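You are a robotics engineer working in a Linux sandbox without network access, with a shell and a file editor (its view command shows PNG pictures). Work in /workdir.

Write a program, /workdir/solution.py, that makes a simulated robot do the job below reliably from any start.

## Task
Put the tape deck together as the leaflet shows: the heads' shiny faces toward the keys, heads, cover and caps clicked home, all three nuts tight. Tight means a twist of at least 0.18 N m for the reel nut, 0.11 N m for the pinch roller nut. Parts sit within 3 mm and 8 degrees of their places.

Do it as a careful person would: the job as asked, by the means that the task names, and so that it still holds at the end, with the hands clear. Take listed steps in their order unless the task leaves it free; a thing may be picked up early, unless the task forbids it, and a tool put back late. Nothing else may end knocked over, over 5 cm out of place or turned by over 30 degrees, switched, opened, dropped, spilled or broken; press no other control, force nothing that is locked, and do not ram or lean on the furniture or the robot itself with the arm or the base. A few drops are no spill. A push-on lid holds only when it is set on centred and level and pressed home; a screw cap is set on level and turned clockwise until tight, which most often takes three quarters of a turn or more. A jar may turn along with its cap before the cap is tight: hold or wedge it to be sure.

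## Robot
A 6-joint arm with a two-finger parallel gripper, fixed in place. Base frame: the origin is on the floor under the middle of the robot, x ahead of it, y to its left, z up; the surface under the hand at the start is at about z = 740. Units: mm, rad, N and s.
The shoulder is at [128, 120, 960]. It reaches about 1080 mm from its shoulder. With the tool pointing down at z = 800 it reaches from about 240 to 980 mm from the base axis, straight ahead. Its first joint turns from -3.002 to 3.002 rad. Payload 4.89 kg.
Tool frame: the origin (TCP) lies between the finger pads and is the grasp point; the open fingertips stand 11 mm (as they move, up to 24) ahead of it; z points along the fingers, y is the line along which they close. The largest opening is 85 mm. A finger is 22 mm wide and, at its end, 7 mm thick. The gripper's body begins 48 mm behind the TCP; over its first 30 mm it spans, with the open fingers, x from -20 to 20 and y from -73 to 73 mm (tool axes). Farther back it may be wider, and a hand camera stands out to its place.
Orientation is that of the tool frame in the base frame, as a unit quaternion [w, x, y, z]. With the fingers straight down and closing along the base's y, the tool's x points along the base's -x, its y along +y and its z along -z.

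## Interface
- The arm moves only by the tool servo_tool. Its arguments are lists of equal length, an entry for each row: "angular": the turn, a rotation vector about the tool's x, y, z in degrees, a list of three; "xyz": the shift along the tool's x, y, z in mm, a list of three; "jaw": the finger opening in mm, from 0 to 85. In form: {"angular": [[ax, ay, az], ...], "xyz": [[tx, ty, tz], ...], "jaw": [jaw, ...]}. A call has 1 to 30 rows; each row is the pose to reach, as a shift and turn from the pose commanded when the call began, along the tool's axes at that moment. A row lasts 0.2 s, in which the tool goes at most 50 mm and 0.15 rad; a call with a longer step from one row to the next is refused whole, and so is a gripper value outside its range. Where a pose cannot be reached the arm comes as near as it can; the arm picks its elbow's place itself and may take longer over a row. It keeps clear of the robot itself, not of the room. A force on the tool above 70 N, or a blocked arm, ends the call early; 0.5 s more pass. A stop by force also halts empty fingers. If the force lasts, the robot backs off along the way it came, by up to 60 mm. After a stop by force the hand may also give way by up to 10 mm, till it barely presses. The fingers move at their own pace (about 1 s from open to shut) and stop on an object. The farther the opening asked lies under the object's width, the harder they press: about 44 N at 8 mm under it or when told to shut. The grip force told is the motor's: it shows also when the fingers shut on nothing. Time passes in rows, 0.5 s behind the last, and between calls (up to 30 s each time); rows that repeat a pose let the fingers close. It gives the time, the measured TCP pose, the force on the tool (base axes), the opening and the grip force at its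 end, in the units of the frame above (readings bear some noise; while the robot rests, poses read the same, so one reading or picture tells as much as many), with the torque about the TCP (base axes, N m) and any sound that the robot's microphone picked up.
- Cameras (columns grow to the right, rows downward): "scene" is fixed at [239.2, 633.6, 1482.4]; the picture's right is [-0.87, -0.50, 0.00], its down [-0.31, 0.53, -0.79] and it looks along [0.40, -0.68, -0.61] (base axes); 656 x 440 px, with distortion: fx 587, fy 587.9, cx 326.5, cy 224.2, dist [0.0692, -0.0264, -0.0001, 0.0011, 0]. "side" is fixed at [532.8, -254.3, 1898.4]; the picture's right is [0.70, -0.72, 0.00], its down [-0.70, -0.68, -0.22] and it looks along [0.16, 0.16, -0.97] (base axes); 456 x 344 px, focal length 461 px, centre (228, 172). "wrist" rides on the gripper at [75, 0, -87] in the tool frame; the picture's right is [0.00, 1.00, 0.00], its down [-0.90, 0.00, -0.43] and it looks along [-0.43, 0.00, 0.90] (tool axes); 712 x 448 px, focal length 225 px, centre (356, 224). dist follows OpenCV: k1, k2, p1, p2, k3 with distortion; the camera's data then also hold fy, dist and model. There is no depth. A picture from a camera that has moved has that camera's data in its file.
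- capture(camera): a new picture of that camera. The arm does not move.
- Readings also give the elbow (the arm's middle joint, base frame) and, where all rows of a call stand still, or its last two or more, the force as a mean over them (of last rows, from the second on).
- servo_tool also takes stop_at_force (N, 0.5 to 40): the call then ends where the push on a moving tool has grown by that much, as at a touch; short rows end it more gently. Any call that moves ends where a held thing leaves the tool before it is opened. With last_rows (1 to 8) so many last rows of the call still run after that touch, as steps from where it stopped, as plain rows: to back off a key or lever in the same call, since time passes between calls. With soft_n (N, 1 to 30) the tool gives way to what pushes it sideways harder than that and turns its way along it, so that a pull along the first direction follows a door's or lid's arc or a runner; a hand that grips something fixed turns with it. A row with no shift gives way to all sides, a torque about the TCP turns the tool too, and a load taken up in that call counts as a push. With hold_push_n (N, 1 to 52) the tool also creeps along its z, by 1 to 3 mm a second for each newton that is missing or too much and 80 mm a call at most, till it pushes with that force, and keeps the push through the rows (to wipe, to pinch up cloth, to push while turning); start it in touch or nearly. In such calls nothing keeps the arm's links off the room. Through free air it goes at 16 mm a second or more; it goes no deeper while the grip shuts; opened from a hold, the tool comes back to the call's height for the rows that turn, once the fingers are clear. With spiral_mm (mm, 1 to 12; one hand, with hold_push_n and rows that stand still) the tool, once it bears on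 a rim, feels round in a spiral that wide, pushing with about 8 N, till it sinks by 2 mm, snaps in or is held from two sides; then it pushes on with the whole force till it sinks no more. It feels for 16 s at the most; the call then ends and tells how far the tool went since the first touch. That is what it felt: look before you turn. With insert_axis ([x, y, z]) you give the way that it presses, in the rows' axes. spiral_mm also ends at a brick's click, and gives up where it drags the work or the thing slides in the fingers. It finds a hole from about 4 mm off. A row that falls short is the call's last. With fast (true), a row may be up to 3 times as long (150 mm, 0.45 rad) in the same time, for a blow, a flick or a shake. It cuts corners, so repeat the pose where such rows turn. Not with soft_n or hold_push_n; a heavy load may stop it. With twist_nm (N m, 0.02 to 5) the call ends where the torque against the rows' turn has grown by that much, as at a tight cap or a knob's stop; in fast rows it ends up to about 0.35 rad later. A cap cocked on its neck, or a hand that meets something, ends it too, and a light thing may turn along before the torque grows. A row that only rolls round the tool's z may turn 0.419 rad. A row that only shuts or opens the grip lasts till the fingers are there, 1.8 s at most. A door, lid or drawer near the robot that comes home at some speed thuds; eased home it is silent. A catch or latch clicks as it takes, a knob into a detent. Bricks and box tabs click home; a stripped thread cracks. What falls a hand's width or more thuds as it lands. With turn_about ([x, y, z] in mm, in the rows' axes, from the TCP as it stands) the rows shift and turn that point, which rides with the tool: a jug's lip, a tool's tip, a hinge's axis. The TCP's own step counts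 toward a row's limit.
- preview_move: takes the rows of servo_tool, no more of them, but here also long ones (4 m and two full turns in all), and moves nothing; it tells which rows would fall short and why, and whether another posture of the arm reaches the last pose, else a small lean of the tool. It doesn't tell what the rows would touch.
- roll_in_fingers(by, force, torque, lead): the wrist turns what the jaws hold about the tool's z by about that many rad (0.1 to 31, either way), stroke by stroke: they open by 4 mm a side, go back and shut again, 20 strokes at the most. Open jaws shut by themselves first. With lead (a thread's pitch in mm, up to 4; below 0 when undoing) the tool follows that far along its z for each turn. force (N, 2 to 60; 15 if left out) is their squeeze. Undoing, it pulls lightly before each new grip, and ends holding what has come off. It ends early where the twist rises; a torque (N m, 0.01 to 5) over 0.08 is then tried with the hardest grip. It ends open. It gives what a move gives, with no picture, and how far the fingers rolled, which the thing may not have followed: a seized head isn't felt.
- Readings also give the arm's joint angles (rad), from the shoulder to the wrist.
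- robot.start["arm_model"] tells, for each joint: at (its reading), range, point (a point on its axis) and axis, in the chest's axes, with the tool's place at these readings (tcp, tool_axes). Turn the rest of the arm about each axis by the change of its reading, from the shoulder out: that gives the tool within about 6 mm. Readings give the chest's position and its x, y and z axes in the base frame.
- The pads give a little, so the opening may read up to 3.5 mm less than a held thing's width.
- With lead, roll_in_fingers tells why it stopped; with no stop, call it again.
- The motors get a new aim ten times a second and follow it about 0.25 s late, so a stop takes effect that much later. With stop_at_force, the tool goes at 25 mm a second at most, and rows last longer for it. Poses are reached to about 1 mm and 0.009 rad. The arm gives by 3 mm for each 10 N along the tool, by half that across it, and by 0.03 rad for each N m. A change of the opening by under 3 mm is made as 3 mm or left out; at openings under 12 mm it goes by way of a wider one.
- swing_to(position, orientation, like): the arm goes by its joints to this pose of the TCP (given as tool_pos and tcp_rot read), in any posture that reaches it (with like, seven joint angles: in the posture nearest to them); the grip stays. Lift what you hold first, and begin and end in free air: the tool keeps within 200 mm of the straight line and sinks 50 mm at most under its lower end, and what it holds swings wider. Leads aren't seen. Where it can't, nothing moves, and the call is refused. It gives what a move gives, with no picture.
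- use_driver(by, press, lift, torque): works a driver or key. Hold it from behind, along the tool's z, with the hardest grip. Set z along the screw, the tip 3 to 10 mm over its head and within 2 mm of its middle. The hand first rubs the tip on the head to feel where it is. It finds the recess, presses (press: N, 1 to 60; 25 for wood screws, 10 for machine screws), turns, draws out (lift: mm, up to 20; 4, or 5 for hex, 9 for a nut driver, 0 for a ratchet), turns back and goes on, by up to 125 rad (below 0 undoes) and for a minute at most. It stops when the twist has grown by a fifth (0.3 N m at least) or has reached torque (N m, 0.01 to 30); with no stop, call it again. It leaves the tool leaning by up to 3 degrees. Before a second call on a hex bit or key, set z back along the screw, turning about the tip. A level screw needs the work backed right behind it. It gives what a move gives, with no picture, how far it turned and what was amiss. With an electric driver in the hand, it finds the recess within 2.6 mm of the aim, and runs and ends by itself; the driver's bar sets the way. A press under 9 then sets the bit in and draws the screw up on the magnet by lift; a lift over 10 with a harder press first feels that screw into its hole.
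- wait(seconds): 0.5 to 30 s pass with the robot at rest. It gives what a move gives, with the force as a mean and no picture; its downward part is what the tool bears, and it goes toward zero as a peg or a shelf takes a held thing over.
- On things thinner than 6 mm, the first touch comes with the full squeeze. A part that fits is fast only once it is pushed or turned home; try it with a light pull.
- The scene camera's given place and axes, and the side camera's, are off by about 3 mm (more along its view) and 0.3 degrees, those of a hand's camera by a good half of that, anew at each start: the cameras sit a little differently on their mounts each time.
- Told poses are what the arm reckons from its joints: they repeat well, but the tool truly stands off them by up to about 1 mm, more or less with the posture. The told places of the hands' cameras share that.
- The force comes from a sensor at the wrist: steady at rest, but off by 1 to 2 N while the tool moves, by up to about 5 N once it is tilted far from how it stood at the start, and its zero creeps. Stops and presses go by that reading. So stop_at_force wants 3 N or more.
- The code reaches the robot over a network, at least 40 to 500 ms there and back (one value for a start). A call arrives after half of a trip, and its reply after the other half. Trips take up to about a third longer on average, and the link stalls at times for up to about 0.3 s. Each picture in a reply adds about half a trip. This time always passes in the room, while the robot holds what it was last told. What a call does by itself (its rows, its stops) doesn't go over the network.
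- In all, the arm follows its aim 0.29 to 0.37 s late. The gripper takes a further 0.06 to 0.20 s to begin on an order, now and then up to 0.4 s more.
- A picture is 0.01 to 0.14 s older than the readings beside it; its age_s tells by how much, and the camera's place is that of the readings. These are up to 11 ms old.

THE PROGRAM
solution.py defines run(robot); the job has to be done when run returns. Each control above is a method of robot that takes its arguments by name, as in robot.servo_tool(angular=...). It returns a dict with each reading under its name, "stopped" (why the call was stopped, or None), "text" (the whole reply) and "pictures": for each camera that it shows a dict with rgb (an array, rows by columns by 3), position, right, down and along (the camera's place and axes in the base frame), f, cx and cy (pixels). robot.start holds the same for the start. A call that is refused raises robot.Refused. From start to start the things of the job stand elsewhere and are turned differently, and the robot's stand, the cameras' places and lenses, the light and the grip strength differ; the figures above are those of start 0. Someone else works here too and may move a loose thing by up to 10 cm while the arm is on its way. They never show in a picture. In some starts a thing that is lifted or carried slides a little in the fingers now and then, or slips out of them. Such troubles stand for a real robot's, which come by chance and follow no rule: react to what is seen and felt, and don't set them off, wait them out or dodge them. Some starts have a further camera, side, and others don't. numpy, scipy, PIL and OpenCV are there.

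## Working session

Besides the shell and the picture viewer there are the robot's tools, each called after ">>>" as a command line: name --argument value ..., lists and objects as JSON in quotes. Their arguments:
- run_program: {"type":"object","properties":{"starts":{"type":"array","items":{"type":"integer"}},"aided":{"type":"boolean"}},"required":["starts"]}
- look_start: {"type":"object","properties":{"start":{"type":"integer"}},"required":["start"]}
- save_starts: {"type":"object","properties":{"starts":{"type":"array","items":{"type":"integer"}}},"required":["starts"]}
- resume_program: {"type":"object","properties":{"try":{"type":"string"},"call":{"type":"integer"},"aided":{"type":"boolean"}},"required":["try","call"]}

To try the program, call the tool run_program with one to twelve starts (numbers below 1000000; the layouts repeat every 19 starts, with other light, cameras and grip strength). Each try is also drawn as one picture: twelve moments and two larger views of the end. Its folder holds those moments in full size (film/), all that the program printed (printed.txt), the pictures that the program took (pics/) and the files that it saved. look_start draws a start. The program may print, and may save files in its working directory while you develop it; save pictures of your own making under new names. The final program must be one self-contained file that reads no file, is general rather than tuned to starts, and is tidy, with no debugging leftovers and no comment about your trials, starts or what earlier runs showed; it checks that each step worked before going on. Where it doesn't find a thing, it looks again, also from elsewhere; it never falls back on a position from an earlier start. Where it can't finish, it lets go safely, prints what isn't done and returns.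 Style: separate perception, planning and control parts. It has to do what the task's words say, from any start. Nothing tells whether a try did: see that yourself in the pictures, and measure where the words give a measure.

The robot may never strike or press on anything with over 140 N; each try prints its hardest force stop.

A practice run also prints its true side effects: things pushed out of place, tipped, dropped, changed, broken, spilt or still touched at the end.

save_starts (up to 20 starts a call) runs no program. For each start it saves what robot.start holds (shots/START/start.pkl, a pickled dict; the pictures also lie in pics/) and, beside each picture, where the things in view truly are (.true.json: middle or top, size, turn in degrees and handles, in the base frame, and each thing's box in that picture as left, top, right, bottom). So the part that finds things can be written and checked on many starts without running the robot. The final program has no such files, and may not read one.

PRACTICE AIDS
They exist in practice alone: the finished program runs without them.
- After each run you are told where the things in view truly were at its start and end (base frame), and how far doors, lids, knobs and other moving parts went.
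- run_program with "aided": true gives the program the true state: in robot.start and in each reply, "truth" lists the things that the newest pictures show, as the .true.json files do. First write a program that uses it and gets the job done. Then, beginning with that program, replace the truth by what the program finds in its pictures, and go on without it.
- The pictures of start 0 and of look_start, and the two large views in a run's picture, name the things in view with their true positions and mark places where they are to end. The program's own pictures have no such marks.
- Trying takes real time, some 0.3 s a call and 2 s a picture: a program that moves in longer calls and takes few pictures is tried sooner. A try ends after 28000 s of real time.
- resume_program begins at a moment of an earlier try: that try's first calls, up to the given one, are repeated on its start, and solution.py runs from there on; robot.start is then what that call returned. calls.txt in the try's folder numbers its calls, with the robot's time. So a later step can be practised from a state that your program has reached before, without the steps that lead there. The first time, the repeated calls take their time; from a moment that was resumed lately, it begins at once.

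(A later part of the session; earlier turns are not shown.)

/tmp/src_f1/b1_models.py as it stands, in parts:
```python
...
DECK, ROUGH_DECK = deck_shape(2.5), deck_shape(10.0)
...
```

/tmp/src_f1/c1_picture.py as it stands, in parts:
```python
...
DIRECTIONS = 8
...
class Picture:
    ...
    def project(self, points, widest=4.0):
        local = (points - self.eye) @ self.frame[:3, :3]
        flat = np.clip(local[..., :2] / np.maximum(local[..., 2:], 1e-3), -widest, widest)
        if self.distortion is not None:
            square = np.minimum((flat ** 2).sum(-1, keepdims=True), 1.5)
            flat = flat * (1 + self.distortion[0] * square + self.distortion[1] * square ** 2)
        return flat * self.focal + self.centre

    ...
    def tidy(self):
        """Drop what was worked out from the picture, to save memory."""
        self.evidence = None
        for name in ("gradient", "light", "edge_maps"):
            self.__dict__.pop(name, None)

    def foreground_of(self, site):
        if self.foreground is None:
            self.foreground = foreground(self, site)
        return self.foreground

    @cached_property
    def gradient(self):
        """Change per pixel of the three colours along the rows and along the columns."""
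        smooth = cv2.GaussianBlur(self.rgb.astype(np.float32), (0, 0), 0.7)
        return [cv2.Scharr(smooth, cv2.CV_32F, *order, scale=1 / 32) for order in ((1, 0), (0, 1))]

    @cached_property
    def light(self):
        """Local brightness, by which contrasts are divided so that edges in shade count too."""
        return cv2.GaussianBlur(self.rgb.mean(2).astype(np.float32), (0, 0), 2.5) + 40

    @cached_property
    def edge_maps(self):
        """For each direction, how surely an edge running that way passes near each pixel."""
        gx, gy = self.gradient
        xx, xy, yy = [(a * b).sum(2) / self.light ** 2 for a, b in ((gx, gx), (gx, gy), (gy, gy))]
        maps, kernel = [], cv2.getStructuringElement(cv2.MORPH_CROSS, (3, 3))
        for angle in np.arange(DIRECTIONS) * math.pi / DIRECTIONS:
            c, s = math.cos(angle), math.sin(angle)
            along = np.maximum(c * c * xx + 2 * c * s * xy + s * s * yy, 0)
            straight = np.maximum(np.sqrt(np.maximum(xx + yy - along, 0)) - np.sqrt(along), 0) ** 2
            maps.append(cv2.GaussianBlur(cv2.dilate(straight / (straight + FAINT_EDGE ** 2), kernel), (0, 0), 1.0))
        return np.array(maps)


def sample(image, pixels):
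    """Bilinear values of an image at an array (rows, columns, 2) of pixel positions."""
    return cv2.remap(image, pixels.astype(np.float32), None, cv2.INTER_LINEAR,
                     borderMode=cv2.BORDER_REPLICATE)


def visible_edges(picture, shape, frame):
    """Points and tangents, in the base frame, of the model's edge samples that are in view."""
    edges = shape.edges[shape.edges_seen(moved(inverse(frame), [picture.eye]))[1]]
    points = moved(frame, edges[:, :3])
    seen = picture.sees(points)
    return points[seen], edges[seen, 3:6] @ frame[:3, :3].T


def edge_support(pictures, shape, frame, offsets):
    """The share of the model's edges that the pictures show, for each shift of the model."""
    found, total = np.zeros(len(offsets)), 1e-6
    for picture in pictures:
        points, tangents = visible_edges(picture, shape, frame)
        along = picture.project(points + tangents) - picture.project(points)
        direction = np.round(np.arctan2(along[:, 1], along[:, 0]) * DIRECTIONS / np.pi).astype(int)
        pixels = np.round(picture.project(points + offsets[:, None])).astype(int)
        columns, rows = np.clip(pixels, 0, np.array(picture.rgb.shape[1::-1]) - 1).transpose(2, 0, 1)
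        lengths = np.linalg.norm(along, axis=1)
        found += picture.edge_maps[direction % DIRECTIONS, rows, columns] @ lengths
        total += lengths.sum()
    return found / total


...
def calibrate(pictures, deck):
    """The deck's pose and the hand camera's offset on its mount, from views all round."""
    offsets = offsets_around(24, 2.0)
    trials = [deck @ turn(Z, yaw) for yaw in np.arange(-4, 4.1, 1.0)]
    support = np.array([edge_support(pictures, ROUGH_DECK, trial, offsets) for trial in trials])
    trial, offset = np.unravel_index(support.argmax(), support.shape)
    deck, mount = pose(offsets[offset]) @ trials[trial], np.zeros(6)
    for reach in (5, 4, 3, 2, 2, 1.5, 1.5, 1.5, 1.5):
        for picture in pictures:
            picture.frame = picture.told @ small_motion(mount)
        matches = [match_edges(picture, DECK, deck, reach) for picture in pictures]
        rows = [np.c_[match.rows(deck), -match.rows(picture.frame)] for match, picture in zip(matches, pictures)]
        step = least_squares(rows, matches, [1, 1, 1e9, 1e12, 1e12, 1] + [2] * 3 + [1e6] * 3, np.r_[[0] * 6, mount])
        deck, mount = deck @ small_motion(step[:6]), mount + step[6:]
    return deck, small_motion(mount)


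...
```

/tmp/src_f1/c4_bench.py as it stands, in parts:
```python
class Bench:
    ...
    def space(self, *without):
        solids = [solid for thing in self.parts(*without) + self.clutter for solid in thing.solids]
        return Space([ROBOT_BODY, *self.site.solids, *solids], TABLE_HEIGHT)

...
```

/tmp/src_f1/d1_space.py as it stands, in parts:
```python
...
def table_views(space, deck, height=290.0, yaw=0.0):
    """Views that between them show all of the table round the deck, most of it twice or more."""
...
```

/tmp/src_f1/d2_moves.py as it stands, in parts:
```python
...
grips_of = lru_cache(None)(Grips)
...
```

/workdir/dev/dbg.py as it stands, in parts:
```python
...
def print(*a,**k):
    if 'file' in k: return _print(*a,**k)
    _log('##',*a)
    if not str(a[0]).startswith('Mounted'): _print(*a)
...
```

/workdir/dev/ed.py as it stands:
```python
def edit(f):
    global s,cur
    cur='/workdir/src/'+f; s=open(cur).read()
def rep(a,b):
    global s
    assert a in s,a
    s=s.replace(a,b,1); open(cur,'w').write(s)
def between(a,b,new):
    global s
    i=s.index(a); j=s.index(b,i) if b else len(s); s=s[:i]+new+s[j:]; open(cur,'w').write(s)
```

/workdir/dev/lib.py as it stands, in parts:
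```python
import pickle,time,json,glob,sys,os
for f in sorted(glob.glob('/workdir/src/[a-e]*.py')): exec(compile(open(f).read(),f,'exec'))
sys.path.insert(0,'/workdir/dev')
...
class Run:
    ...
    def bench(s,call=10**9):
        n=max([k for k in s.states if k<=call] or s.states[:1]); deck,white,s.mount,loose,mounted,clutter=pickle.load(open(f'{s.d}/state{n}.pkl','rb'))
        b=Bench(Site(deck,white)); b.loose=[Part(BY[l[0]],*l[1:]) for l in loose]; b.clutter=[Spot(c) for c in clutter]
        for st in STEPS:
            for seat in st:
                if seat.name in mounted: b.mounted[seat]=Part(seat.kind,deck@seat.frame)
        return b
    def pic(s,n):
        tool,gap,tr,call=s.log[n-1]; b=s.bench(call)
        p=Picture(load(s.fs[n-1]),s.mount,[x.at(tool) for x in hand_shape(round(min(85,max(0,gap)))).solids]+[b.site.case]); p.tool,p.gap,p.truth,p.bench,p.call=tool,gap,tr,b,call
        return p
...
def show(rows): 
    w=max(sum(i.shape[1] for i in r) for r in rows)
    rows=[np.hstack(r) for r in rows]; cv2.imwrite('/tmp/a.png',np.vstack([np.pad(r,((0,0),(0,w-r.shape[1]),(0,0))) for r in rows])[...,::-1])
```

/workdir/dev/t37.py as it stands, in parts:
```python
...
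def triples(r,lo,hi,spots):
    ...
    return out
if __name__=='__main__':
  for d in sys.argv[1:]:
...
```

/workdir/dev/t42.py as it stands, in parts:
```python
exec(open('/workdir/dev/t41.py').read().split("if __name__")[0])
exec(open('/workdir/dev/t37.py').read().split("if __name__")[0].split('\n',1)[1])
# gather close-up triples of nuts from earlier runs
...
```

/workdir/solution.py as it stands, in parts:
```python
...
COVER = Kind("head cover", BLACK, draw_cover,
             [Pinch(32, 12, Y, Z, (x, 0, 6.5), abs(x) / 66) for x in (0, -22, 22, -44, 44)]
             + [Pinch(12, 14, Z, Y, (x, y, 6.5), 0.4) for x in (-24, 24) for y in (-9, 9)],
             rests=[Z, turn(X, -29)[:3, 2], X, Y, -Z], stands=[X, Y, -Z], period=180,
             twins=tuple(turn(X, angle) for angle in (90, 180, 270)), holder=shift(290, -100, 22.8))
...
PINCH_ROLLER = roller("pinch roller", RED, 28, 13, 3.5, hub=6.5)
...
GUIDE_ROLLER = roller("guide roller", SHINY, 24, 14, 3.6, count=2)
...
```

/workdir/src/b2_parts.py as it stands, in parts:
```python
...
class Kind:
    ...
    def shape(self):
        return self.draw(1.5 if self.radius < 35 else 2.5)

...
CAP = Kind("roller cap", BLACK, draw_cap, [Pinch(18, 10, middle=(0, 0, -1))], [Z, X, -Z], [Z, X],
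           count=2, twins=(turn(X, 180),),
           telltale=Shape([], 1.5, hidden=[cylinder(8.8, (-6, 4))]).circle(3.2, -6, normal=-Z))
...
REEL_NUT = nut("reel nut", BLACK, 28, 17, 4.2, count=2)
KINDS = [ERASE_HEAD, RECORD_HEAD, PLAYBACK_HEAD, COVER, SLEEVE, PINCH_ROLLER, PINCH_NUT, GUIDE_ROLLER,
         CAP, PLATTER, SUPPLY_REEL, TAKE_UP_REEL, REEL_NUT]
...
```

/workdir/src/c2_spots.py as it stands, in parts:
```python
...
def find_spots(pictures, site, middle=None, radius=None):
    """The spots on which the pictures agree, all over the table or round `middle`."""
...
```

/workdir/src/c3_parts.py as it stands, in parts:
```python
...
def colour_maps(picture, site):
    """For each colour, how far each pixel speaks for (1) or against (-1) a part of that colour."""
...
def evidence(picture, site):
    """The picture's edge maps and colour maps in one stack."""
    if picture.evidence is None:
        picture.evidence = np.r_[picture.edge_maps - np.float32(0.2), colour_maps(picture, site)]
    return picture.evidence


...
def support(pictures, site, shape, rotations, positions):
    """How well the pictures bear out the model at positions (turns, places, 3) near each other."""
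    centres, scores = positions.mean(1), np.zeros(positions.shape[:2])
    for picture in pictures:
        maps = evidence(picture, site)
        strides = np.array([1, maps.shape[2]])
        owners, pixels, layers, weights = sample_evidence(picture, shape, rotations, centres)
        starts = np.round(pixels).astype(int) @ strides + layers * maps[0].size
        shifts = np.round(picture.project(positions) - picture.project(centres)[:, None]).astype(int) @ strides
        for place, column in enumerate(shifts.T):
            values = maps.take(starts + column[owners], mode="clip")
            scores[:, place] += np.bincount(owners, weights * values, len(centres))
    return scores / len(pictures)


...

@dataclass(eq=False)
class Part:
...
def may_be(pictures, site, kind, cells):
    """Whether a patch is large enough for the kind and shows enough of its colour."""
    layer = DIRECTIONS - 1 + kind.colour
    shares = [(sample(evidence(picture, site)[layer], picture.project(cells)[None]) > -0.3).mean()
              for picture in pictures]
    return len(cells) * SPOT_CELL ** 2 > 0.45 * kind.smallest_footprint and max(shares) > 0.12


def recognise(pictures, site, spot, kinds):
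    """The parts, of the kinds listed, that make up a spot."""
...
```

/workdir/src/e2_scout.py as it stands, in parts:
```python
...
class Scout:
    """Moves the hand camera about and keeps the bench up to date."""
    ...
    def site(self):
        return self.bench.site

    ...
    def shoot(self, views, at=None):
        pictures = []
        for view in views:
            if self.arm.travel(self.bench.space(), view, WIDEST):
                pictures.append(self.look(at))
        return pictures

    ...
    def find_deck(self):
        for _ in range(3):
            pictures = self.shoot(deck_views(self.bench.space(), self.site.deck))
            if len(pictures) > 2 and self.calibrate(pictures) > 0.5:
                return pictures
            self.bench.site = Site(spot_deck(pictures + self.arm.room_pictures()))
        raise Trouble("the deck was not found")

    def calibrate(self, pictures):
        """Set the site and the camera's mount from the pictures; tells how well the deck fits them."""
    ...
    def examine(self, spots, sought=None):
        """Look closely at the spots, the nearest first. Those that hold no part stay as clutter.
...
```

```bash
cd /workdir; for d in runs/01[1-9]*; do echo "$d $(stat -c '%y' $d/solution.py | cut -c12-19) $(stat -c '%z' $d/film.png | cut -c12-19) $(tail -1 $d/calls.txt)"; done; for d in runs/02[0-6]*; do echo "$d $(stat -c '%y' $d/solution.py | cut -c12-19) $(stat -c '%z' $d/film.png | cut -c12-19) $(tail -1 $d/calls.txt)"; done
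```

```text
runs/011_start0 14:04:29 14:11:19 140 167.7 s capture
runs/011_start1 14:04:34 14:11:59 135 200.6 s capture
runs/011_start11 14:03:35 14:10:20 141 162.6 s capture
runs/011_start13 14:04:35 14:12:34 145 223.9 s capture
runs/011_start15 14:04:27 14:11:33 135 196.2 s capture
runs/011_start17 14:03:35 14:11:42 165 217.1 s capture
runs/011_start2 14:03:37 14:11:04 140 186.1 s capture
runs/011_start3 14:05:41 14:12:38 137 195.3 s capture
runs/011_start4 14:05:35 14:12:17 146 165.8 s capture
runs/011_start7 14:05:33 14:11:49 134 150.2 s capture
runs/011_start8 14:03:38 14:10:37 134 190.3 s capture
runs/011_start9 14:05:46 14:12:23 131 176.6 s capture
runs/013_start0 14:46:25 14:56:10 180 316.9 s servo_tool
runs/014_start0 15:01:11 15:19:07 287 498.1 s servo_tool
runs/014_start1 15:01:56 15:23:28 344 723.2 s servo_tool
runs/014_start13 15:01:11 15:17:25 250 468.8 s servo_tool
runs/014_start5 15:01:11 15:30:19 393 867.6 s servo_tool
runs/014_start6 15:02:00 15:25:29 337 726.6 s servo_tool
runs/014_start7 15:01:12 15:25:46 347 759.2 s servo_tool
runs/015_start0 15:47:25 16:22:43 417 908.5 s servo_tool
runs/015_start21 15:47:24 16:45:25 529 1444.4 s servo_tool
runs/015_start26 15:48:35 16:28:01 531 1154.9 s servo_tool
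runs/015_start46 15:48:42 16:51:00 591 1718.1 s servo_tool
runs/015_start68 15:47:13 16:30:58 528 1206.3 s servo_tool
runs/015_start93 15:47:23 16:19:45 330 855.1 s servo_tool
runs/016_start0 16:57:46 17:29:01 379 909.8 s servo_tool
runs/017_start20 17:35:10 18:54:22 654 1956.6 s servo_tool
runs/017_start22 17:36:08 18:43:08 602 1635.2 s servo_tool
runs/017_start23 17:35:09 18:52:44 623 1833.2 s servo_tool
runs/017_start24 17:36:09 18:56:13 772 2085.5 s servo_tool
runs/017_start25 17:35:09 18:49:52 632 1743.5 s servo_tool
runs/017_start28 17:35:08 18:58:34 654 1906.9 s servo_tool
runs/018_start29 19:04:50 19:21:45 254 470.2 s servo_tool
runs/018_start31 19:03:50 20:09:44 604 1558.0 s servo_tool
runs/018_start32 19:03:49 20:32:28 657 1846.7 s servo_tool
runs/018_start33 19:04:50 19:53:20 393 996.8 s servo_tool
runs/018_start34 19:04:48 20:35:38 664 1868.0 s servo_tool
runs/018_start35 19:03:47 19:22:51 234 454.0 s servo_tool
runs/018_start37 19:03:49 20:23:01 567 1582.9 s servo_tool
runs/019_start29 21:10:30 21:30:52 244 569.1 s servo_tool
runs/019_start31 21:10:31 22:24:54 651 2085.4 s servo_tool
runs/019_start33 21:10:29 22:24:44 624 1825.5 s servo_tool
runs/019_start35 21:10:29 22:20:21 669 1784.8 s servo_tool
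runs/020_start105 22:33:19 22:51:16 233 510.2 s servo_tool
runs/020_start114 22:32:27 23:40:28 614 1739.2 s servo_tool
runs/020_start121 22:32:29 23:43:14 665 1863.5 s servo_tool
runs/020_start127 22:32:31 23:41:34 647 1887.2 s servo_tool
runs/020_start29 22:32:30 23:01:34 402 896.7 s servo_tool
runs/021_start105 23:46:11 00:54:33 660 1874.4 s servo_tool
runs/021_start116 23:45:19 01:08:39 780 2102.6 s servo_tool
runs/021_start122 23:45:19 00:09:45 456 782.3 s servo_tool
runs/021_start125 23:45:19 00:57:41 599 1928.4 s servo_tool
runs/021_start131 23:45:18 00:53:47 625 1803.5 s servo_tool
runs/021_start138 23:46:13 01:08:56 823 2221.7 s servo_tool
runs/022_start122 01:11:43 01:11:56 24 1.3 s preview_move
runs/023_start122 01:12:54 01:14:33 350 19.3 s preview_move
runs/024_start122 01:24:04 02:42:20 653 1734.0 s servo_tool
runs/024_start153 01:24:04 02:38:39 646 1763.2 s servo_tool
runs/024_start155 01:25:11 02:37:30 646 1787.7 s servo_tool
runs/024_start156 01:24:04 02:45:56 687 1840.7 s servo_tool
runs/024_start158 01:25:12 02:43:46 774 1939.6 s servo_tool
runs/024_start161 01:24:03 02:44:14 653 1902.0 s servo_tool
runs/025_start1000 02:59:29 04:12:35 672 1894.7 s servo_tool
runs/025_start1001 02:58:40 04:57:09 871 2894.0 s servo_tool
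runs/025_start1002 02:59:31 04:10:02 646 1724.3 s servo_tool
runs/025_start1003 02:58:37 04:11:45 643 1790.1 s servo_tool
runs/025_start1004 02:58:39 04:14:26 649 1963.6 s servo_tool
runs/025_start1005 02:58:41 04:10:27 636 1754.6 s servo_tool
runs/026_start1001 05:07:38 06:26:25 806 2283.2 s servo_tool
```

```bash
cd /workdir; free -m; (timeout 170 python3 dev/t37.py 024_start122 024_start156 > /tmp/o1.txt 2>&1 &) ; timeout 170 python3 dev/t37.py 021_start105 024_start161 > /tmp/o2.txt 2>&1; sleep 5; cat /tmp/o1.txt /tmp/o2.txt | cut -c1-220; awk 'length>120' solution.py | wc -l; grep -n "pickle\|open(\|truth\|_log" solution.py; head -40 solution.py; md5sum solution.py; cp solution.py /tmp/final_v2.py; rm -rf /tmp/src_f2; cp -r src /tmp/src_f2
```

```text
               total        used        free      shared  buff/cache   available
Mem:            3984         326        3693          13         177        3658
Swap:              0           0           0
   BAD 41 roller cap | head cover [554.  63. 758.] [66.  89.7  2.6] 58 29 s62 e0.43 c-0.07 r0.65 24.5s
   BAD 41 roller cap | head cover [554.  41. 758.] [65.3 67.   3. ] 58 29 s62 e0.41 c0.02 r0.65 24.5s
024_start122 missing [] 152s 19
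021_start105 missing [] 144s 17
0
"""Put the tape deck together.

Sections: geometry, models of the things, perception, planning, control, the job.
Lengths are in mm, forces in N and angles in degrees unless a name says otherwise.
Poses are 4 x 4 matrices in the base frame.
"""
import math
from dataclasses import dataclass, field
from functools import cached_property, lru_cache
from itertools import takewhile

import cv2
import numpy as np
from scipy.spatial.transform import Rotation

# =====================================================================================
# Geometry
# =====================================================================================

X, Y, Z = np.eye(3)


class Trouble(Exception):
    """A step did not work out."""


def unit(vectors):
    vectors = np.asarray(vectors, float)
    return vectors / np.maximum(np.linalg.norm(vectors, axis=-1, keepdims=True), 1e-9)


def cross(a, b):
    """The cross product of two single vectors."""
    return np.array([a[1] * b[2] - a[2] * b[1], a[2] * b[0] - a[0] * b[2], a[0] * b[1] - a[1] * b[0]])


def pose(position=(0, 0, 0), rotation=None):
    matrix = np.eye(4)
    matrix[:3, 3] = position
    if rotation is not None:
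9929fdeeba306cc931e401e3ee911e5a  solution.py
```

```bash
cd /workdir; grep -n "add \|examined" runs/024_start122/log.txt | head -24 | cut -c1-150; cat > /tmp/v.py <<'E'
exec(open('/workdir/dev/lib.py').read())
r=Run('024_start122')
show([[r.pic(n).rgb[::1,150:560] for n in (41,42,43)]])
E
python3 /tmp/v.py
```

```text
3:38 add pinch roller [ 552.3 -314.7  756.8] up[ 0. -0. 10.] s159 e0.67 c0.26 leans True
4:44 add roller cap [ 613.2 -340.2  755. ] up[ 0.  0. 10.] s90 e0.51 c0.63 True
5:50 add reel nut [ 613.  -394.8  748.5] up[-0. -0. 10.] s129 e0.46 c0.60 True
6:57 add guide roller [ 549.4 -222.6  757. ] up[ 0.  0. 10.] s149 e0.74 c0.67 leans True
7:63 add pinch roller nut [ 534.1 -169.6  750.4] up[10. -0. -0.] s61 e0.41 c0.34 True
8:69 add reel platter [ 718.4 -193.   754.1] up[ 0.  0. 10.] s387 e0.64 c0.68 True
9:75 add take-up reel [ 814.  -292.7  755.1] up[ 0.  0. 10.] s1496 e0.65 c0.76 True
10:88 add head cover [487.2 -25.  759.1] up[-0.  5.  9.] s771 e0.61 c0.69 True
11:94 add record head [494.3 162.9 748. ] up[10. -0. -0.] s188 e0.53 c0.68 True
12:100 add erase head [530.7 283.9 750.4] up[ -1. -10.  -0.] s131 e0.49 c0.15 leans True
13:106 add roller cap [573.3 222.8 755. ] up[ 0.  0. 10.] s90 e0.50 c0.66 True
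14:112 add capstan sleeve [508.1 231.6 750.1] up[-0.  0. 10.] s68 e0.55 c0.42 True
15:118 add playback head [521.6 384.6 748. ] up[-10.   0.   0.] s125 e0.42 c0.55 True
16:124 add guide roller [551.  451.7 747.1] up[ 0.  0. 10.] s101 e0.48 c0.72 True
17:130 add reel nut [704.4 374.6 757.5] up[-0.  0. 10.] s134 e0.43 c0.75 True
18:136 add supply reel [814.6 351.6 756.3] up[ 0.  0. 10.] s1528 e0.73 c0.80 leans True
19:142 add reel platter [718.3 251.9 754.1] up[ 0. -0. 10.] s375 e0.58 c0.70 True
20:142 examined 19 missing [] clutter [([691.0, -534.0, 746.0], 115)]
28:160 add erase head [399.7 289.8 749. ] up[ -0. -10.   0.] s111 e0.37 c0.04 True
68:227 add record head [396.4 289.6 748. ] up[10. -0. -0.] s163 e0.44 c0.69 True
121:307 add pinch roller [ 476.7 -330.8  746.6] up[ 0.  0. 10.] s153 e0.56 c0.27 True
137:338 add pinch roller nut [ 414.4 -252.4  746.8] up[-0. -0. 10.] s93 e0.51 c0.45 True
165:445 add guide roller [ 496.6 -229.9  747.1] up[ 0.  0. 10.] s155 e0.64 c0.78 True
222:534 add supply reel [475.8 489.3 746.1] up[ 0. -0. 10.] s1547 e0.72 c0.63 True
```

View /tmp/a.png

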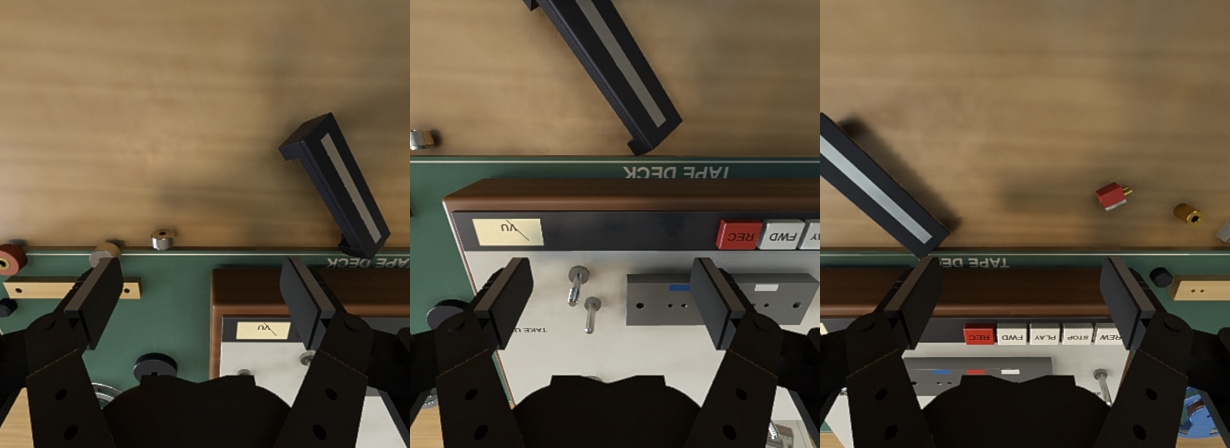

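```bash
cd /workdir; cat > /tmp/v.py <<'E'
import sys
src=open('/workdir/dev/lib.py').read()
if sys.argv[1]=='old': src=src.replace('/workdir/src/','/tmp/src_f1/')
exec(src)
r=Run('024_start122'); site=r.bench(0).site
spots=find_spots([r.pic(n) for n in range(5,17)],site)
print([(s.middle.round().tolist(),round(s.radius)) for s in spots if np.linalg.norm(s.middle[:2]-[554,30])<110])
sp=min(spots,key=lambda q:np.linalg.norm(q.middle-[554,30,750])); pics=[r.pic(n) for n in (41,42,43)]
for p in recognise(pics,site,sp,[CAP,CAP,REEL_NUT]): print(sys.argv[1],p.kind.name,p.position,p.score,p.edges,p.colour,p.clarity,p.leans)
E
python3 /tmp/v.py old & python3 /tmp/v.py new; wait; cat src/c2_spots.py
```

```text
[([491.0, -20.0, 746.0], 68)]
[([491.0, -20.0, 746.0], 68)]


class Site:
    """The things that stay where they are: the deck, its mat with the two strips, and the leaflet."""

    def __init__(self, deck, white=None):
        self.deck, self.white = deck, white
        self.ground = [solid.at(deck) for solid in (MAT, *STRIPS, CASE, HEAD_PLATE)]
        self.mat, *self.strips, self.case, _ = self.ground
        self.fittings = [solid.at(deck) for solid in (*FITTINGS, LEAFLET, LEAFLET_STAND)]
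        self.solids = self.ground + self.fittings
        self.tops = np.full((1000, 1400), TABLE_HEIGHT, np.float32)   # a cell for each mm, round the deck
        self.build_on(self.ground + [solid.at(deck) for solid in (*KEYS, *(post.solids[0] for post in POSTS))])

    def cells(self, points):
        size = np.array(self.tops.shape[::-1])
        return np.clip(moved(inverse(self.deck), points)[..., :2] + size / 2, 0, size - 1).round().astype(np.int32)

    def build_on(self, solids):
        """Count these solids among the things that a part can lie on."""
        for solid in solids:
            layer = cv2.fillConvexPoly(np.zeros_like(self.tops), cv2.convexHull(self.cells(solid.corners)),
                                       float(solid.corners[:, 2].max()))
            self.tops = np.maximum(self.tops, layer)
        self.relief = cv2.erode(self.tops, np.ones((5, 5)))

    def bearing(self, points):
        """The height of what would bear the points; the very edge of a step does not count."""
        cells = self.cells(points)
        return self.relief[cells[..., 1], cells[..., 0]]

    def height(self, points):
        """The height of the ground under points."""
        heights = np.full(points.shape[:-1], TABLE_HEIGHT)
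        for solid in self.ground:
            over = (np.abs(solid.local(points)[..., :2]) < solid.half[:2]).all(-1)
            heights[over] = solid.frame[2, 3] + solid.half[2]
        return heights

    def grounded(self, points):
        return np.concatenate([points[..., :2], self.height(points)[..., None]], -1)

    def layers(self):
        """Solids from the lowest up, each with the number of its plain colour, or 0."""
        return ([(TABLE.at(self.deck), 1), (self.mat, 2)] + [(line.at(self.deck), 0) for line in MAT_LINES]
                + [(strip, 1) for strip in self.strips] + [(self.case.grown(1), 0)]
                + [(solid.at(self.deck), label) for label, solid in enumerate((*TOP_PANELS, HEAD_PLATE), 3)]
                + [(solid.grown(1), 0) for solid in self.fittings])


def paint(image, picture, solid, value):
    """Fill the solid's outline in the picture, leaving out what lies behind the camera."""
    corners = solid.corners
    depths = (corners - picture.eye) @ picture.frame[:3, 2] - 15
    ahead, behind = np.nonzero((depths[:, None] > 0) & (depths <= 0))
    shares = (depths[ahead] / (depths[ahead] - depths[behind]))[:, None]
    points = np.r_[corners[depths > 0], corners[ahead] + shares * (corners[behind] - corners[ahead])]
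    if len(points):
        pixels = np.round(4 * picture.project(points, np.inf)).astype(np.int32)
        cv2.fillConvexPoly(image, cv2.convexHull(pixels), value, shift=2)


def log_colours(rgb):
    """Redness, blueness and brightness, each on a scale where 1 is a clear difference."""
    return np.log(rgb + np.float32(15)) @ np.float32([[6.5, 0, 0.7], [-6.5, -5.5, 0.7], [0, 5.5, 0.7]])


def foreground(picture, site):
    """How unlike the ground round it each pixel is, from 0 to 1; NaN where no plain ground is due."""
    labels = np.zeros(picture.rgb.shape[:2], np.uint8)
    for solid, label in site.layers() + [(solid.grown(3), 0) for solid in picture.blockers if solid is not site.case]:
        paint(labels, picture, solid, label)
    colours = log_colours(cv2.GaussianBlur(picture.rgb.astype(np.float32), (0, 0), 0.8))
    few, width = colours[::4, ::4], 5.5 * picture.focal[0] / max(picture.eye[2] - TABLE_HEIGHT, 100)
    result, block = np.full(labels.shape, np.nan, np.float32), np.ones((5, 5))
    for label in np.unique(labels[labels > 0]):
        region = (labels == label).astype(np.uint8)
        inner, outer = cv2.erode(region, block) > 0, cv2.dilate(region, block) > 0
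        if inner.sum() < 30:
            continue
        usual = ground = np.median(colours[inner], 0)
        for _ in range(4):
            trust = inner[::4, ::4] / (1 + ((few - ground) ** 2).sum(2)) ** 2
            ground = ((cv2.GaussianBlur(few * trust[..., None], (0, 0), width) + 1e-4 * usual)
                      / (cv2.GaussianBlur(trust, (0, 0), width) + 1e-4)[..., None])
        unlike = ((colours - cv2.resize(ground, labels.shape[::-1]))[outer] ** 2).sum(1) ** 2
        result[outer] = np.fmin(result[outer], unlike / (unlike + 2))
    result[labels == 0] = np.nan
    return result


class Spot:
    """A patch of ground on which something lies."""

    def __init__(self, cells):
        (x, y), self.radius = cv2.minEnclosingCircle(cells[:, :2].astype(np.float32))
        self.cells, self.middle = cells, np.array([x, y, cells[:, 2].mean()])

    def meets(self, other):
        return np.linalg.norm(self.middle[:2] - other.middle[:2]) < other.radius

    @property
    def solids(self):
        height = 70 if self.radius > 80 else 30
        return [cylinder(self.radius, (-6, height)).at(pose(self.middle))]


def find_spots(pictures, site, middle=None, radius=None):
    """The spots on which the pictures agree, all over the table or round `middle`."""
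    middle = WORK_AREA.at(site.deck).frame[:3, 3] if middle is None else middle
    xs, ys = [np.arange(-half, half, SPOT_CELL) for half in (WORK_AREA.half[:2] if radius is None else [radius] * 2)]
    cells = site.grounded(moved(placed(site.deck, middle), grid(xs, ys))) + 6 * Z
    total, count = np.zeros((2, *cells.shape[:2]), np.float32)
    for picture in pictures:
        pixels = picture.project(cells)
        values = sample(picture.foreground_of(site), pixels)
        usable = (np.isfinite(values) & picture.inside(pixels) & (unit(picture.eye - cells)[..., 2] > 0.55)
                  & ~site.case.hides(cells, picture.eye))
        total, count = total + np.where(usable, values, 0), count + usable
    taken = (cv2.GaussianBlur(total, (0, 0), 0.8) > 0.45 * cv2.GaussianBlur(count, (0, 0), 0.8) + 0.1).astype(np.uint8)
    taken = cv2.morphologyEx(taken, cv2.MORPH_OPEN, np.ones((3, 3)))
    number, labels = cv2.connectedComponents(taken)
    patches = [cells[labels == label] for label in range(1, number)]
    return [Spot(patch) for patch in patches if len(patch) * SPOT_CELL ** 2 > SMALLEST_SPOT]
```

```bash
cd /workdir; cat > /tmp/e.py <<'E'
exec(open('/workdir/dev/ed.py').read())
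edit('c1_picture.py')
rep('''("gradient", "light", "edge_maps")''','''("gradient", "light")''')
rep('''    @cached_property
    def edge_maps(self):''','''    def edge_maps(self):''')
between('def edge_support','@dataclass','''def edge_support(pictures, shape, frames, offsets):
    """The share of the model's edges that the pictures show, for each pose and each shift of it."""
    found, total = np.zeros((len(frames), len(offsets))), np.full((len(frames), 1), 1e-6)
    for picture in pictures:
        maps = picture.edge_maps()
        for i, frame in enumerate(frames):
            points, tangents = visible_edges(picture, shape, frame)
            along = picture.project(points + tangents) - picture.project(points)
            direction = np.round(np.arctan2(along[:, 1], along[:, 0]) * DIRECTIONS / np.pi).astype(int)
            pixels = np.round(picture.project(points + offsets[:, None])).astype(int)
            columns, rows = np.clip(pixels, 0, np.array(picture.rgb.shape[1::-1]) - 1).transpose(2, 0, 1)
            lengths = np.linalg.norm(along, axis=1)
            found[i] += maps[direction % DIRECTIONS, rows, columns] @ lengths
            total[i] += lengths.sum()
    return found / total


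''')
rep('''np.array([edge_support(pictures, ROUGH_DECK, trial, offsets) for trial in trials])''','''edge_support(pictures, ROUGH_DECK, trials, offsets)''')
edit('c3_parts.py')
rep('''np.r_[picture.edge_maps - np.float32(0.2), colour_maps(picture, site)]''','''np.concatenate([picture.edge_maps() - 0.2, colour_maps(picture, site)], dtype=np.float16)''')
rep('''    shares = [(sample(evidence(picture, site)[layer], picture.project(cells)[None]) > -0.3).mean()
''','''    shares = [(sample(np.float32(evidence(picture, site)[layer]), picture.project(cells)[None]) > -0.3).mean()
''')
E
python3 /tmp/e.py; timeout 400 python3 dev/t47.py new 024_start161 > /tmp/new.txt 2>&1; cat /tmp/old.txt | grep -v "^  "; cat /tmp/new.txt | grep -v "^  "; diff <(grep "^  " /tmp/old.txt) <(grep "^  " /tmp/new.txt); grep -c "^  " /tmp/new.txt
```

```text
base {'VmHWM': 88, 'RssAnon': 44, 'RssFile': 44}
spot {'VmHWM': 112, 'RssAnon': 62, 'RssFile': 49}
before examine {'VmHWM': 457, 'RssAnon': 404, 'RssFile': 52} 8.838913518 [686.14  29.96 749.  ] -89.93206425629725 [-0.12 -0.06 -0.02]
set up {'VmHWM': 485, 'RssAnon': 431, 'RssFile': 53} 120.505611194
planned {'VmHWM': 528, 'RssAnon': 475, 'RssFile': 53} 150.829199835
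base {'VmHWM': 88, 'RssAnon': 44, 'RssFile': 44}
spot {'VmHWM': 112, 'RssAnon': 62, 'RssFile': 49}
before examine {'VmHWM': 308, 'RssAnon': 240, 'RssFile': 52} 8.850313418 [686.14  29.96 749.  ] -89.93206425629725 [-0.12 -0.06 -0.02]
set up {'VmHWM': 379, 'RssAnon': 273, 'RssFile': 53} 125.649987848
planned {'VmHWM': 379, 'RssAnon': 317, 'RssFile': 53} 155.66549934
17
```

```bash
cd /workdir; cat > dev/t48.py <<'E'
import tracemalloc,collections
s=open('/workdir/dev/t47.py').read()
head,tail=s.split("print('base',mem())")
exec(head)
tracemalloc.start(); PK=collections.defaultdict(lambda:(0,0))
def watch(name,ns):
    f=ns[name] if isinstance(ns,dict) else getattr(ns,name)
    def w(*a,**k):
        cur=tracemalloc.get_traced_memory()[0]; tracemalloc.reset_peak(); r=f(*a,**k); pk=tracemalloc.get_traced_memory()[1]
        PK[name]=max(PK[name],((pk-cur)>>20,cur>>20)); return r
    ns.__setitem__(name,w) if isinstance(ns,dict) else setattr(ns,name,w)
for n in ('support','settled','find_spots','calibrate','spot_deck'): watch(n,globals())
sc=Scout(FakeArm()); pictures=sc.find_deck(); overview=sc.shoot(table_views(sc.bench.space(),sc.site.deck)); sc.calibrate(pictures+overview)
spots=find_spots(overview,sc.site); print(dict(PK),mem())
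sc.examine(sorted(spots,key=lambda s:-s.radius)[:6]); print(dict(PK),mem(),[p.kind.name for p in sc.bench.loose])
del pictures,overview
print(tracemalloc.get_traced_memory()[0]>>20)
for k in KINDS: g=grips_of(k); print(k.name,len(g.holds),tracemalloc.get_traced_memory()[0]>>20,end='; ')
E
timeout 300 python3 dev/t48.py new 024_start161; sed -n 90,125p src/d1_space.py
```

```text
{'spot_deck': (17, 1), 'calibrate': (173, 28), 'find_spots': (57, 28)} {'VmHWM': 313, 'RssAnon': 245, 'RssFile': 52}
{'spot_deck': (17, 1), 'calibrate': (173, 28), 'find_spots': (57, 28), 'settled': (14, 108), 'support': (76, 113)} {'VmHWM': 324, 'RssAnon': 270, 'RssFile': 53} ['head cover', 'pinch roller', 'guide roller', 'roller cap', 'reel platter', 'take-up reel', 'reel platter', 'supply reel']
21
erase head 10080 22; record head 10080 24; playback head 10080 25; head cover 26712 29; capstan sleeve 3840 30; pinch roller 3024 30; pinch roller nut 2580 30; guide roller 3108 31; roller cap 2580 31; reel platter 2580 32; supply reel 8568 33; take-up reel 8568 34; reel nut 3072 35; 
def detour(start, end):
    """A pose to pass through, in a list, if the straight way between two poses leaves the arm's range."""
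    worst = min(stretch(start, end, 15), key=lambda tool: posture_of(tool).spare)
    return [] if posture_of(worst).spare > 0.5 else [within_reach(worst, 10)]


@lru_cache(None)
def hand_points(opening):
    """Points on the hand, and how far each should stay from things: the more, the farther back."""
    hand = hand_shape(opening)
    points = [hand.edges[:, :3], CAMERA_HOUSING.surface(6)[0], CAMERA_HOUSING.corners]
    for solid in hand.solids:
        spots, normals = solid.surface(8)
        points += [spots[hand.outside(spots + normals)], solid.corners[:8]]
    points = np.concatenate(points)
    return points, 0.6 + 0.04 * (finger_length(opening) - points[:, 2])


class Space:
    """A set of solids above the table, for telling how near something comes to them."""

    def __init__(self, solids, floor):
        self.solids, self.floor = list(solids), floor
        self.lows = np.array([solid.corners.min(0) for solid in self.solids])
        self.highs = np.array([solid.corners.max(0) for solid in self.solids])

    def gap(self, points, margins=0.0, enough=25.0):
        """The least distance, less the points' margins; only values below `enough` are exact."""
        margins, columns = np.broadcast_to(margins, len(points)), points.T.copy()
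        gap, reach = min(enough, (columns[2] - margins).min() - self.floor), enough + margins.max()
        lows, highs = self.lows - reach, self.highs + reach
        for i in np.nonzero(((lows < columns.max(1)) & (highs > columns.min(1))).all(1))[0]:
            near = np.nonzero(((columns > lows[i, :, None]) & (columns < highs[i, :, None])).all(0))[0]
            if len(near):
                gap = min(gap, (self.solids[i].distance(points[near]) - margins[near]).min())
```

```bash
cd /workdir; cat > /tmp/e.py <<'E'
exec(open('/workdir/dev/ed.py').read())
edit('c1_picture.py')
rep('''        """Change per pixel of the three colours along the rows and along the columns."""
        smooth = cv2.GaussianBlur(self.rgb.astype(np.float32), (0, 0), 0.7)
        return [cv2.Scharr(smooth, cv2.CV_32F, *order, scale=1 / 32) for order in ((1, 0), (0, 1))]
''','''        """Change per pixel of the three colours along the rows and along the columns, in hundredths."""
        smooth = cv2.GaussianBlur(self.rgb.astype(np.float32), (0, 0), 0.7)
        return [np.int16(cv2.Scharr(smooth, cv2.CV_32F, *order, scale=100 / 32).round()) for order in ((1, 0), (0, 1))]
''')
rep('''        """Local brightness, by which contrasts are divided so that edges in shade count too."""
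        return cv2.GaussianBlur(self.rgb.mean(2).astype(np.float32), (0, 0), 2.5) + 40
''','''        """Local brightness in hundredths, by which contrasts are divided so that edges in shade count too."""
        return 100 * (cv2.GaussianBlur(self.rgb.mean(2).astype(np.float32), (0, 0), 2.5) + 40)
''')
rep('''        gx, gy = self.gradient
        xx, xy, yy = [(a * b).sum(2) / self.light ** 2 for a, b in ((gx, gx), (gx, gy), (gy, gy))]
''','''        gx, gy = [image / self.light[..., None] for image in self.gradient]
        xx, xy, yy = [(a * b).sum(2) for a, b in ((gx, gx), (gx, gy), (gy, gy))]
''')
edit('c3_parts.py')
rep('''    """How well the pictures bear out the model at positions (turns, places, 3) near each other."""
''','''    """How well the pictures bear out the model at positions (turns, places, 3) near each other."""
    if len(rotations) > 150:   # by halves, to save memory
        return np.concatenate([support(pictures, site, shape, *half)
                               for half in zip(np.array_split(rotations, 2), np.array_split(positions, 2))])
''')
E
python3 /tmp/e.py; (timeout 400 python3 dev/t47.py old 024_start122 > /tmp/old2.txt 2>&1; timeout 400 python3 dev/t47.py new 024_start122 > /tmp/new2.txt 2>&1 ) & timeout 400 python3 dev/t47.py new 024_start161 > /tmp/new.txt 2>&1; cat /tmp/new.txt | grep -v "^  "; diff <(grep "^  " /tmp/old.txt) <(grep "^  " /tmp/new.txt); grep -c "^  " /tmp/new.txt; python3 dev/t46.py 2>&1 | grep -v "^    " | head -7; wait; cat /tmp/new2.txt | grep -v "^  "; diff <(grep "^  " /tmp/old2.txt) <(grep "^  " /tmp/new2.txt); grep -c "^  " /tmp/new2.txt
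```

```text
base {'VmHWM': 88, 'RssAnon': 44, 'RssFile': 44}
spot {'VmHWM': 112, 'RssAnon': 62, 'RssFile': 49}
before examine {'VmHWM': 261, 'RssAnon': 185, 'RssFile': 52} 8.182026157 [686.14  29.96 749.  ] -89.93206047484121 [-0.12 -0.06 -0.02]
set up {'VmHWM': 261, 'RssAnon': 207, 'RssFile': 53} 95.673501674
planned {'VmHWM': 304, 'RssAnon': 250, 'RssFile': 53} 121.728364977
1,5c1,6
<    reel nut [ 560.8 -378.5  754.3] [0.  0.6 0.8] 154
<    roller cap [ 538.7 -270.7  751. ] [0.7 0.  0.8] 115
<    head cover [ 482.7 -145.1  752.7] [-0. -0. -1.] 853
<    pinch roller [467.5 -79.2 746.6] [-0.  0.  1.] 160
<    guide roller [ 420.2 -194.7  747.1] [-0. -0.  1.] 144
---
>    reel nut [ 560.8 -378.5  754.3] [-0.1  0.6  0.8] 155
>    roller cap [ 539.3 -270.8  751. ] [-0.5 -0.   0.9] 83
>    head cover [ 482.7 -145.   752.7] [-0.  0. -1.] 821
>    pinch roller [467.4 -79.1 746.6] [-0.  0.  1.] 151
>    guide roller [ 420.1 -194.5  747.1] [-0. -0.  1.] 116
>    pinch roller nut [ 617.4 -161.3  755.8] [0. 0. 1.] 96
6a8,9
>    reel nut [703.6 375.4 757.5] [-0.  0.  1.] 154
>    supply reel [813.8 352.2 755.8] [ 0. -0.  1.] 1730
9,12d11
<    reel nut [703.9 374.8 757.5] [0. 0. 1.] 146
<    supply reel [813.9 352.  755.9] [ 0. -0.  1.] 1582
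<    erase head [524.7 238.4 748. ] [ 1.  0. -0.] 151
<    capstan sleeve [478.2 183.3 750.1] [0. 0. 1.] 73
15c14,15
<    pinch roller nut [ 617.5 -161.3  755.8] [-0.  0.  1.] 104
---
>    erase head [524.7 238.4 748. ] [ 1.  0. -0.] 151
>    capstan sleeve [478.2 183.3 750.1] [0. 0. 1.] 73
17c17
<    take-up reel [ 814.6 -292.4  755.1] [-0. -0.  1.] 1722
---
>    take-up reel [ 814.6 -292.   755.1] [0. 0. 1.] 1444
17
reel nut
reel nut
reel nut
pinch roller nut
pinch roller nut
[ 485.01 -109.77  748.2 ] -0.9999999964654409 234.32845735473353
[ 581.73 -119.65  754.  ] -0.938458421510385 276.34039185606593
base {'VmHWM': 88, 'RssAnon': 44, 'RssFile': 44}
spot {'VmHWM': 112, 'RssAnon': 62, 'RssFile': 49}
before examine {'VmHWM': 268, 'RssAnon': 171, 'RssFile': 52} 7.903444688 [686.36  29.72 749.  ] -90.00685725730892 [2.17 0.33 1.37]
set up {'VmHWM': 268, 'RssAnon': 199, 'RssFile': 53} 103.056156041
planned {'VmHWM': 295, 'RssAnon': 241, 'RssFile': 53} 133.984845483
15c15
<    reel nut [704.4 374.6 757.5] [-0.  0.  1.] 134
---
>    reel nut [704.4 374.6 757.5] [-0.  0.  1.] 135
17
```

```bash
cd /workdir; cat > /tmp/v.py <<'E'
import sys
s=open('/workdir/dev/t37.py').read().split("if __name__")[0].split('\n',1)[1]
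src=open('/workdir/dev/lib.py').read()
if sys.argv[1]=='old': src=src.replace('/workdir/src/','/tmp/src_f2/')
exec(src); exec(s)
r=Run('024_start161'); site=r.bench(0).site
spots=find_spots([r.pic(n) for n in range(5,17)],site)
for c,ns in triples(r,17,32,spots):
    sp=min(spots,key=lambda q:np.linalg.norm(q.middle-c)); pics=[r.pic(n) for n in ns]
    for p in recognise(pics,site,sp,[CAP,CAP,REEL_NUT,GUIDE_ROLLER,PINCH_ROLLER,COVER]): print(ns,sys.argv[1],p.kind.name,p.position,p.frame[2,:3],round(p.score,1),round(p.edges,3))
E
python3 /tmp/v.py old > /tmp/o1.txt & python3 /tmp/v.py new > /tmp/o2.txt; wait; sort /tmp/o1.txt /tmp/o2.txt; grep -n "def close_views" -A28 src/d1_space.py; sh build.sh; awk 'length>120' solution.py
```

```text
(17, 18, 19) new reel nut [ 560.76 -378.55  754.32] [0.01 0.65 0.76] 154.1 0.682
(17, 18, 19) old reel nut [ 560.76 -378.55  754.32] [0.01 0.65 0.76] 154.1 0.682
(20, 21, 22) new roller cap [ 538.74 -270.7   751.02] [0.66 0.01 0.75] 115.1 0.659
(20, 21, 22) old roller cap [ 538.74 -270.7   751.02] [0.66 0.01 0.75] 115.0 0.659
(23, 24, 25) new guide roller [ 420.2  -194.65  747.1 ] [-0. -0.  1.] 143.6 0.663
(23, 24, 25) new head cover [ 482.71 -145.07  752.7 ] [-0. -0. -1.] 852.8 0.71
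(23, 24, 25) new pinch roller [467.48 -79.14 746.6 ] [-0.  0.  1.] 158.8 0.646
(23, 24, 25) old guide roller [ 420.2  -194.65  747.1 ] [-0. -0.  1.] 143.6 0.663
(23, 24, 25) old head cover [ 482.71 -145.07  752.7 ] [-0. -0. -1.] 852.9 0.71
(23, 24, 25) old pinch roller [467.48 -79.14 746.6 ] [-0.  0.  1.] 158.9 0.646
(26, 27, 28) new pinch roller [467.51 -79.33 746.6 ] [-0. -0.  1.] 116.2 0.561
(26, 27, 28) old pinch roller [467.51 -79.33 746.6 ] [-0. -0.  1.] 116.2 0.561
210:def close_views(space, site, target, radius, tool):
211-    """Three near views of a place, from the left, from above and from the right."""
212-    ring = target + offsets_around(radius, radius)
213-    plans = []
214-    for height in np.arange(max(140, 2.8 * radius), 300, 30):
215-        for yaw in heading(site.deck[:3, 0]) + np.arange(0, 360, 30):
216-            for pitch in (0, 18, 32):
217-                eyes = [target + height * moved(turn(Z, yaw), [-math.tan(math.radians(pitch + ahead)), side, 1])
218-                        for ahead, side in ((18, 0.6), (-8, 0), (18, -0.6))]
219-                hidden = np.mean([site.case.hides(ring, eye) for eye in eyes])
220-                cost = height / 40 + pitch / 15 + abs(wrapped(yaw - heading(-tool[:3, 0]))) / 100 + 15 * hidden
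221-                plans.append((cost, eyes, yaw, pitch))
222-    for _, eyes, yaw, pitch in sorted(plans, key=lambda plan: plan[0]):
223-        views = [hand_at(eye, yaw, pitch) for eye in eyes]
224-        if all(reachable(view, 3) and space.hand_gap(view, WIDEST) > 18 for view in views):
225-            is_nearer = np.linalg.norm(views[0] - tool) < np.linalg.norm(views[-1] - tool)
226-            return views if is_nearer else views[::-1]
227-    return []
2408 solution.py
```

```bash
cd /workdir; cp solution.py /tmp/final_v3.py; rm -rf /tmp/src_f3; cp -r src /tmp/src_f3; md5sum solution.py; python3 -c "import solution; print('imports')"; rm -rf __pycache__; nohup sh -c 'for i in $(seq 1 500); do echo $(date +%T) $(free -m | sed -n 2p); sleep 20; done' > /tmp/mem.txt 2>&1 &
```

```text
4f5726fe43d77f88e4e250b81e42ce31  solution.py
imports
```

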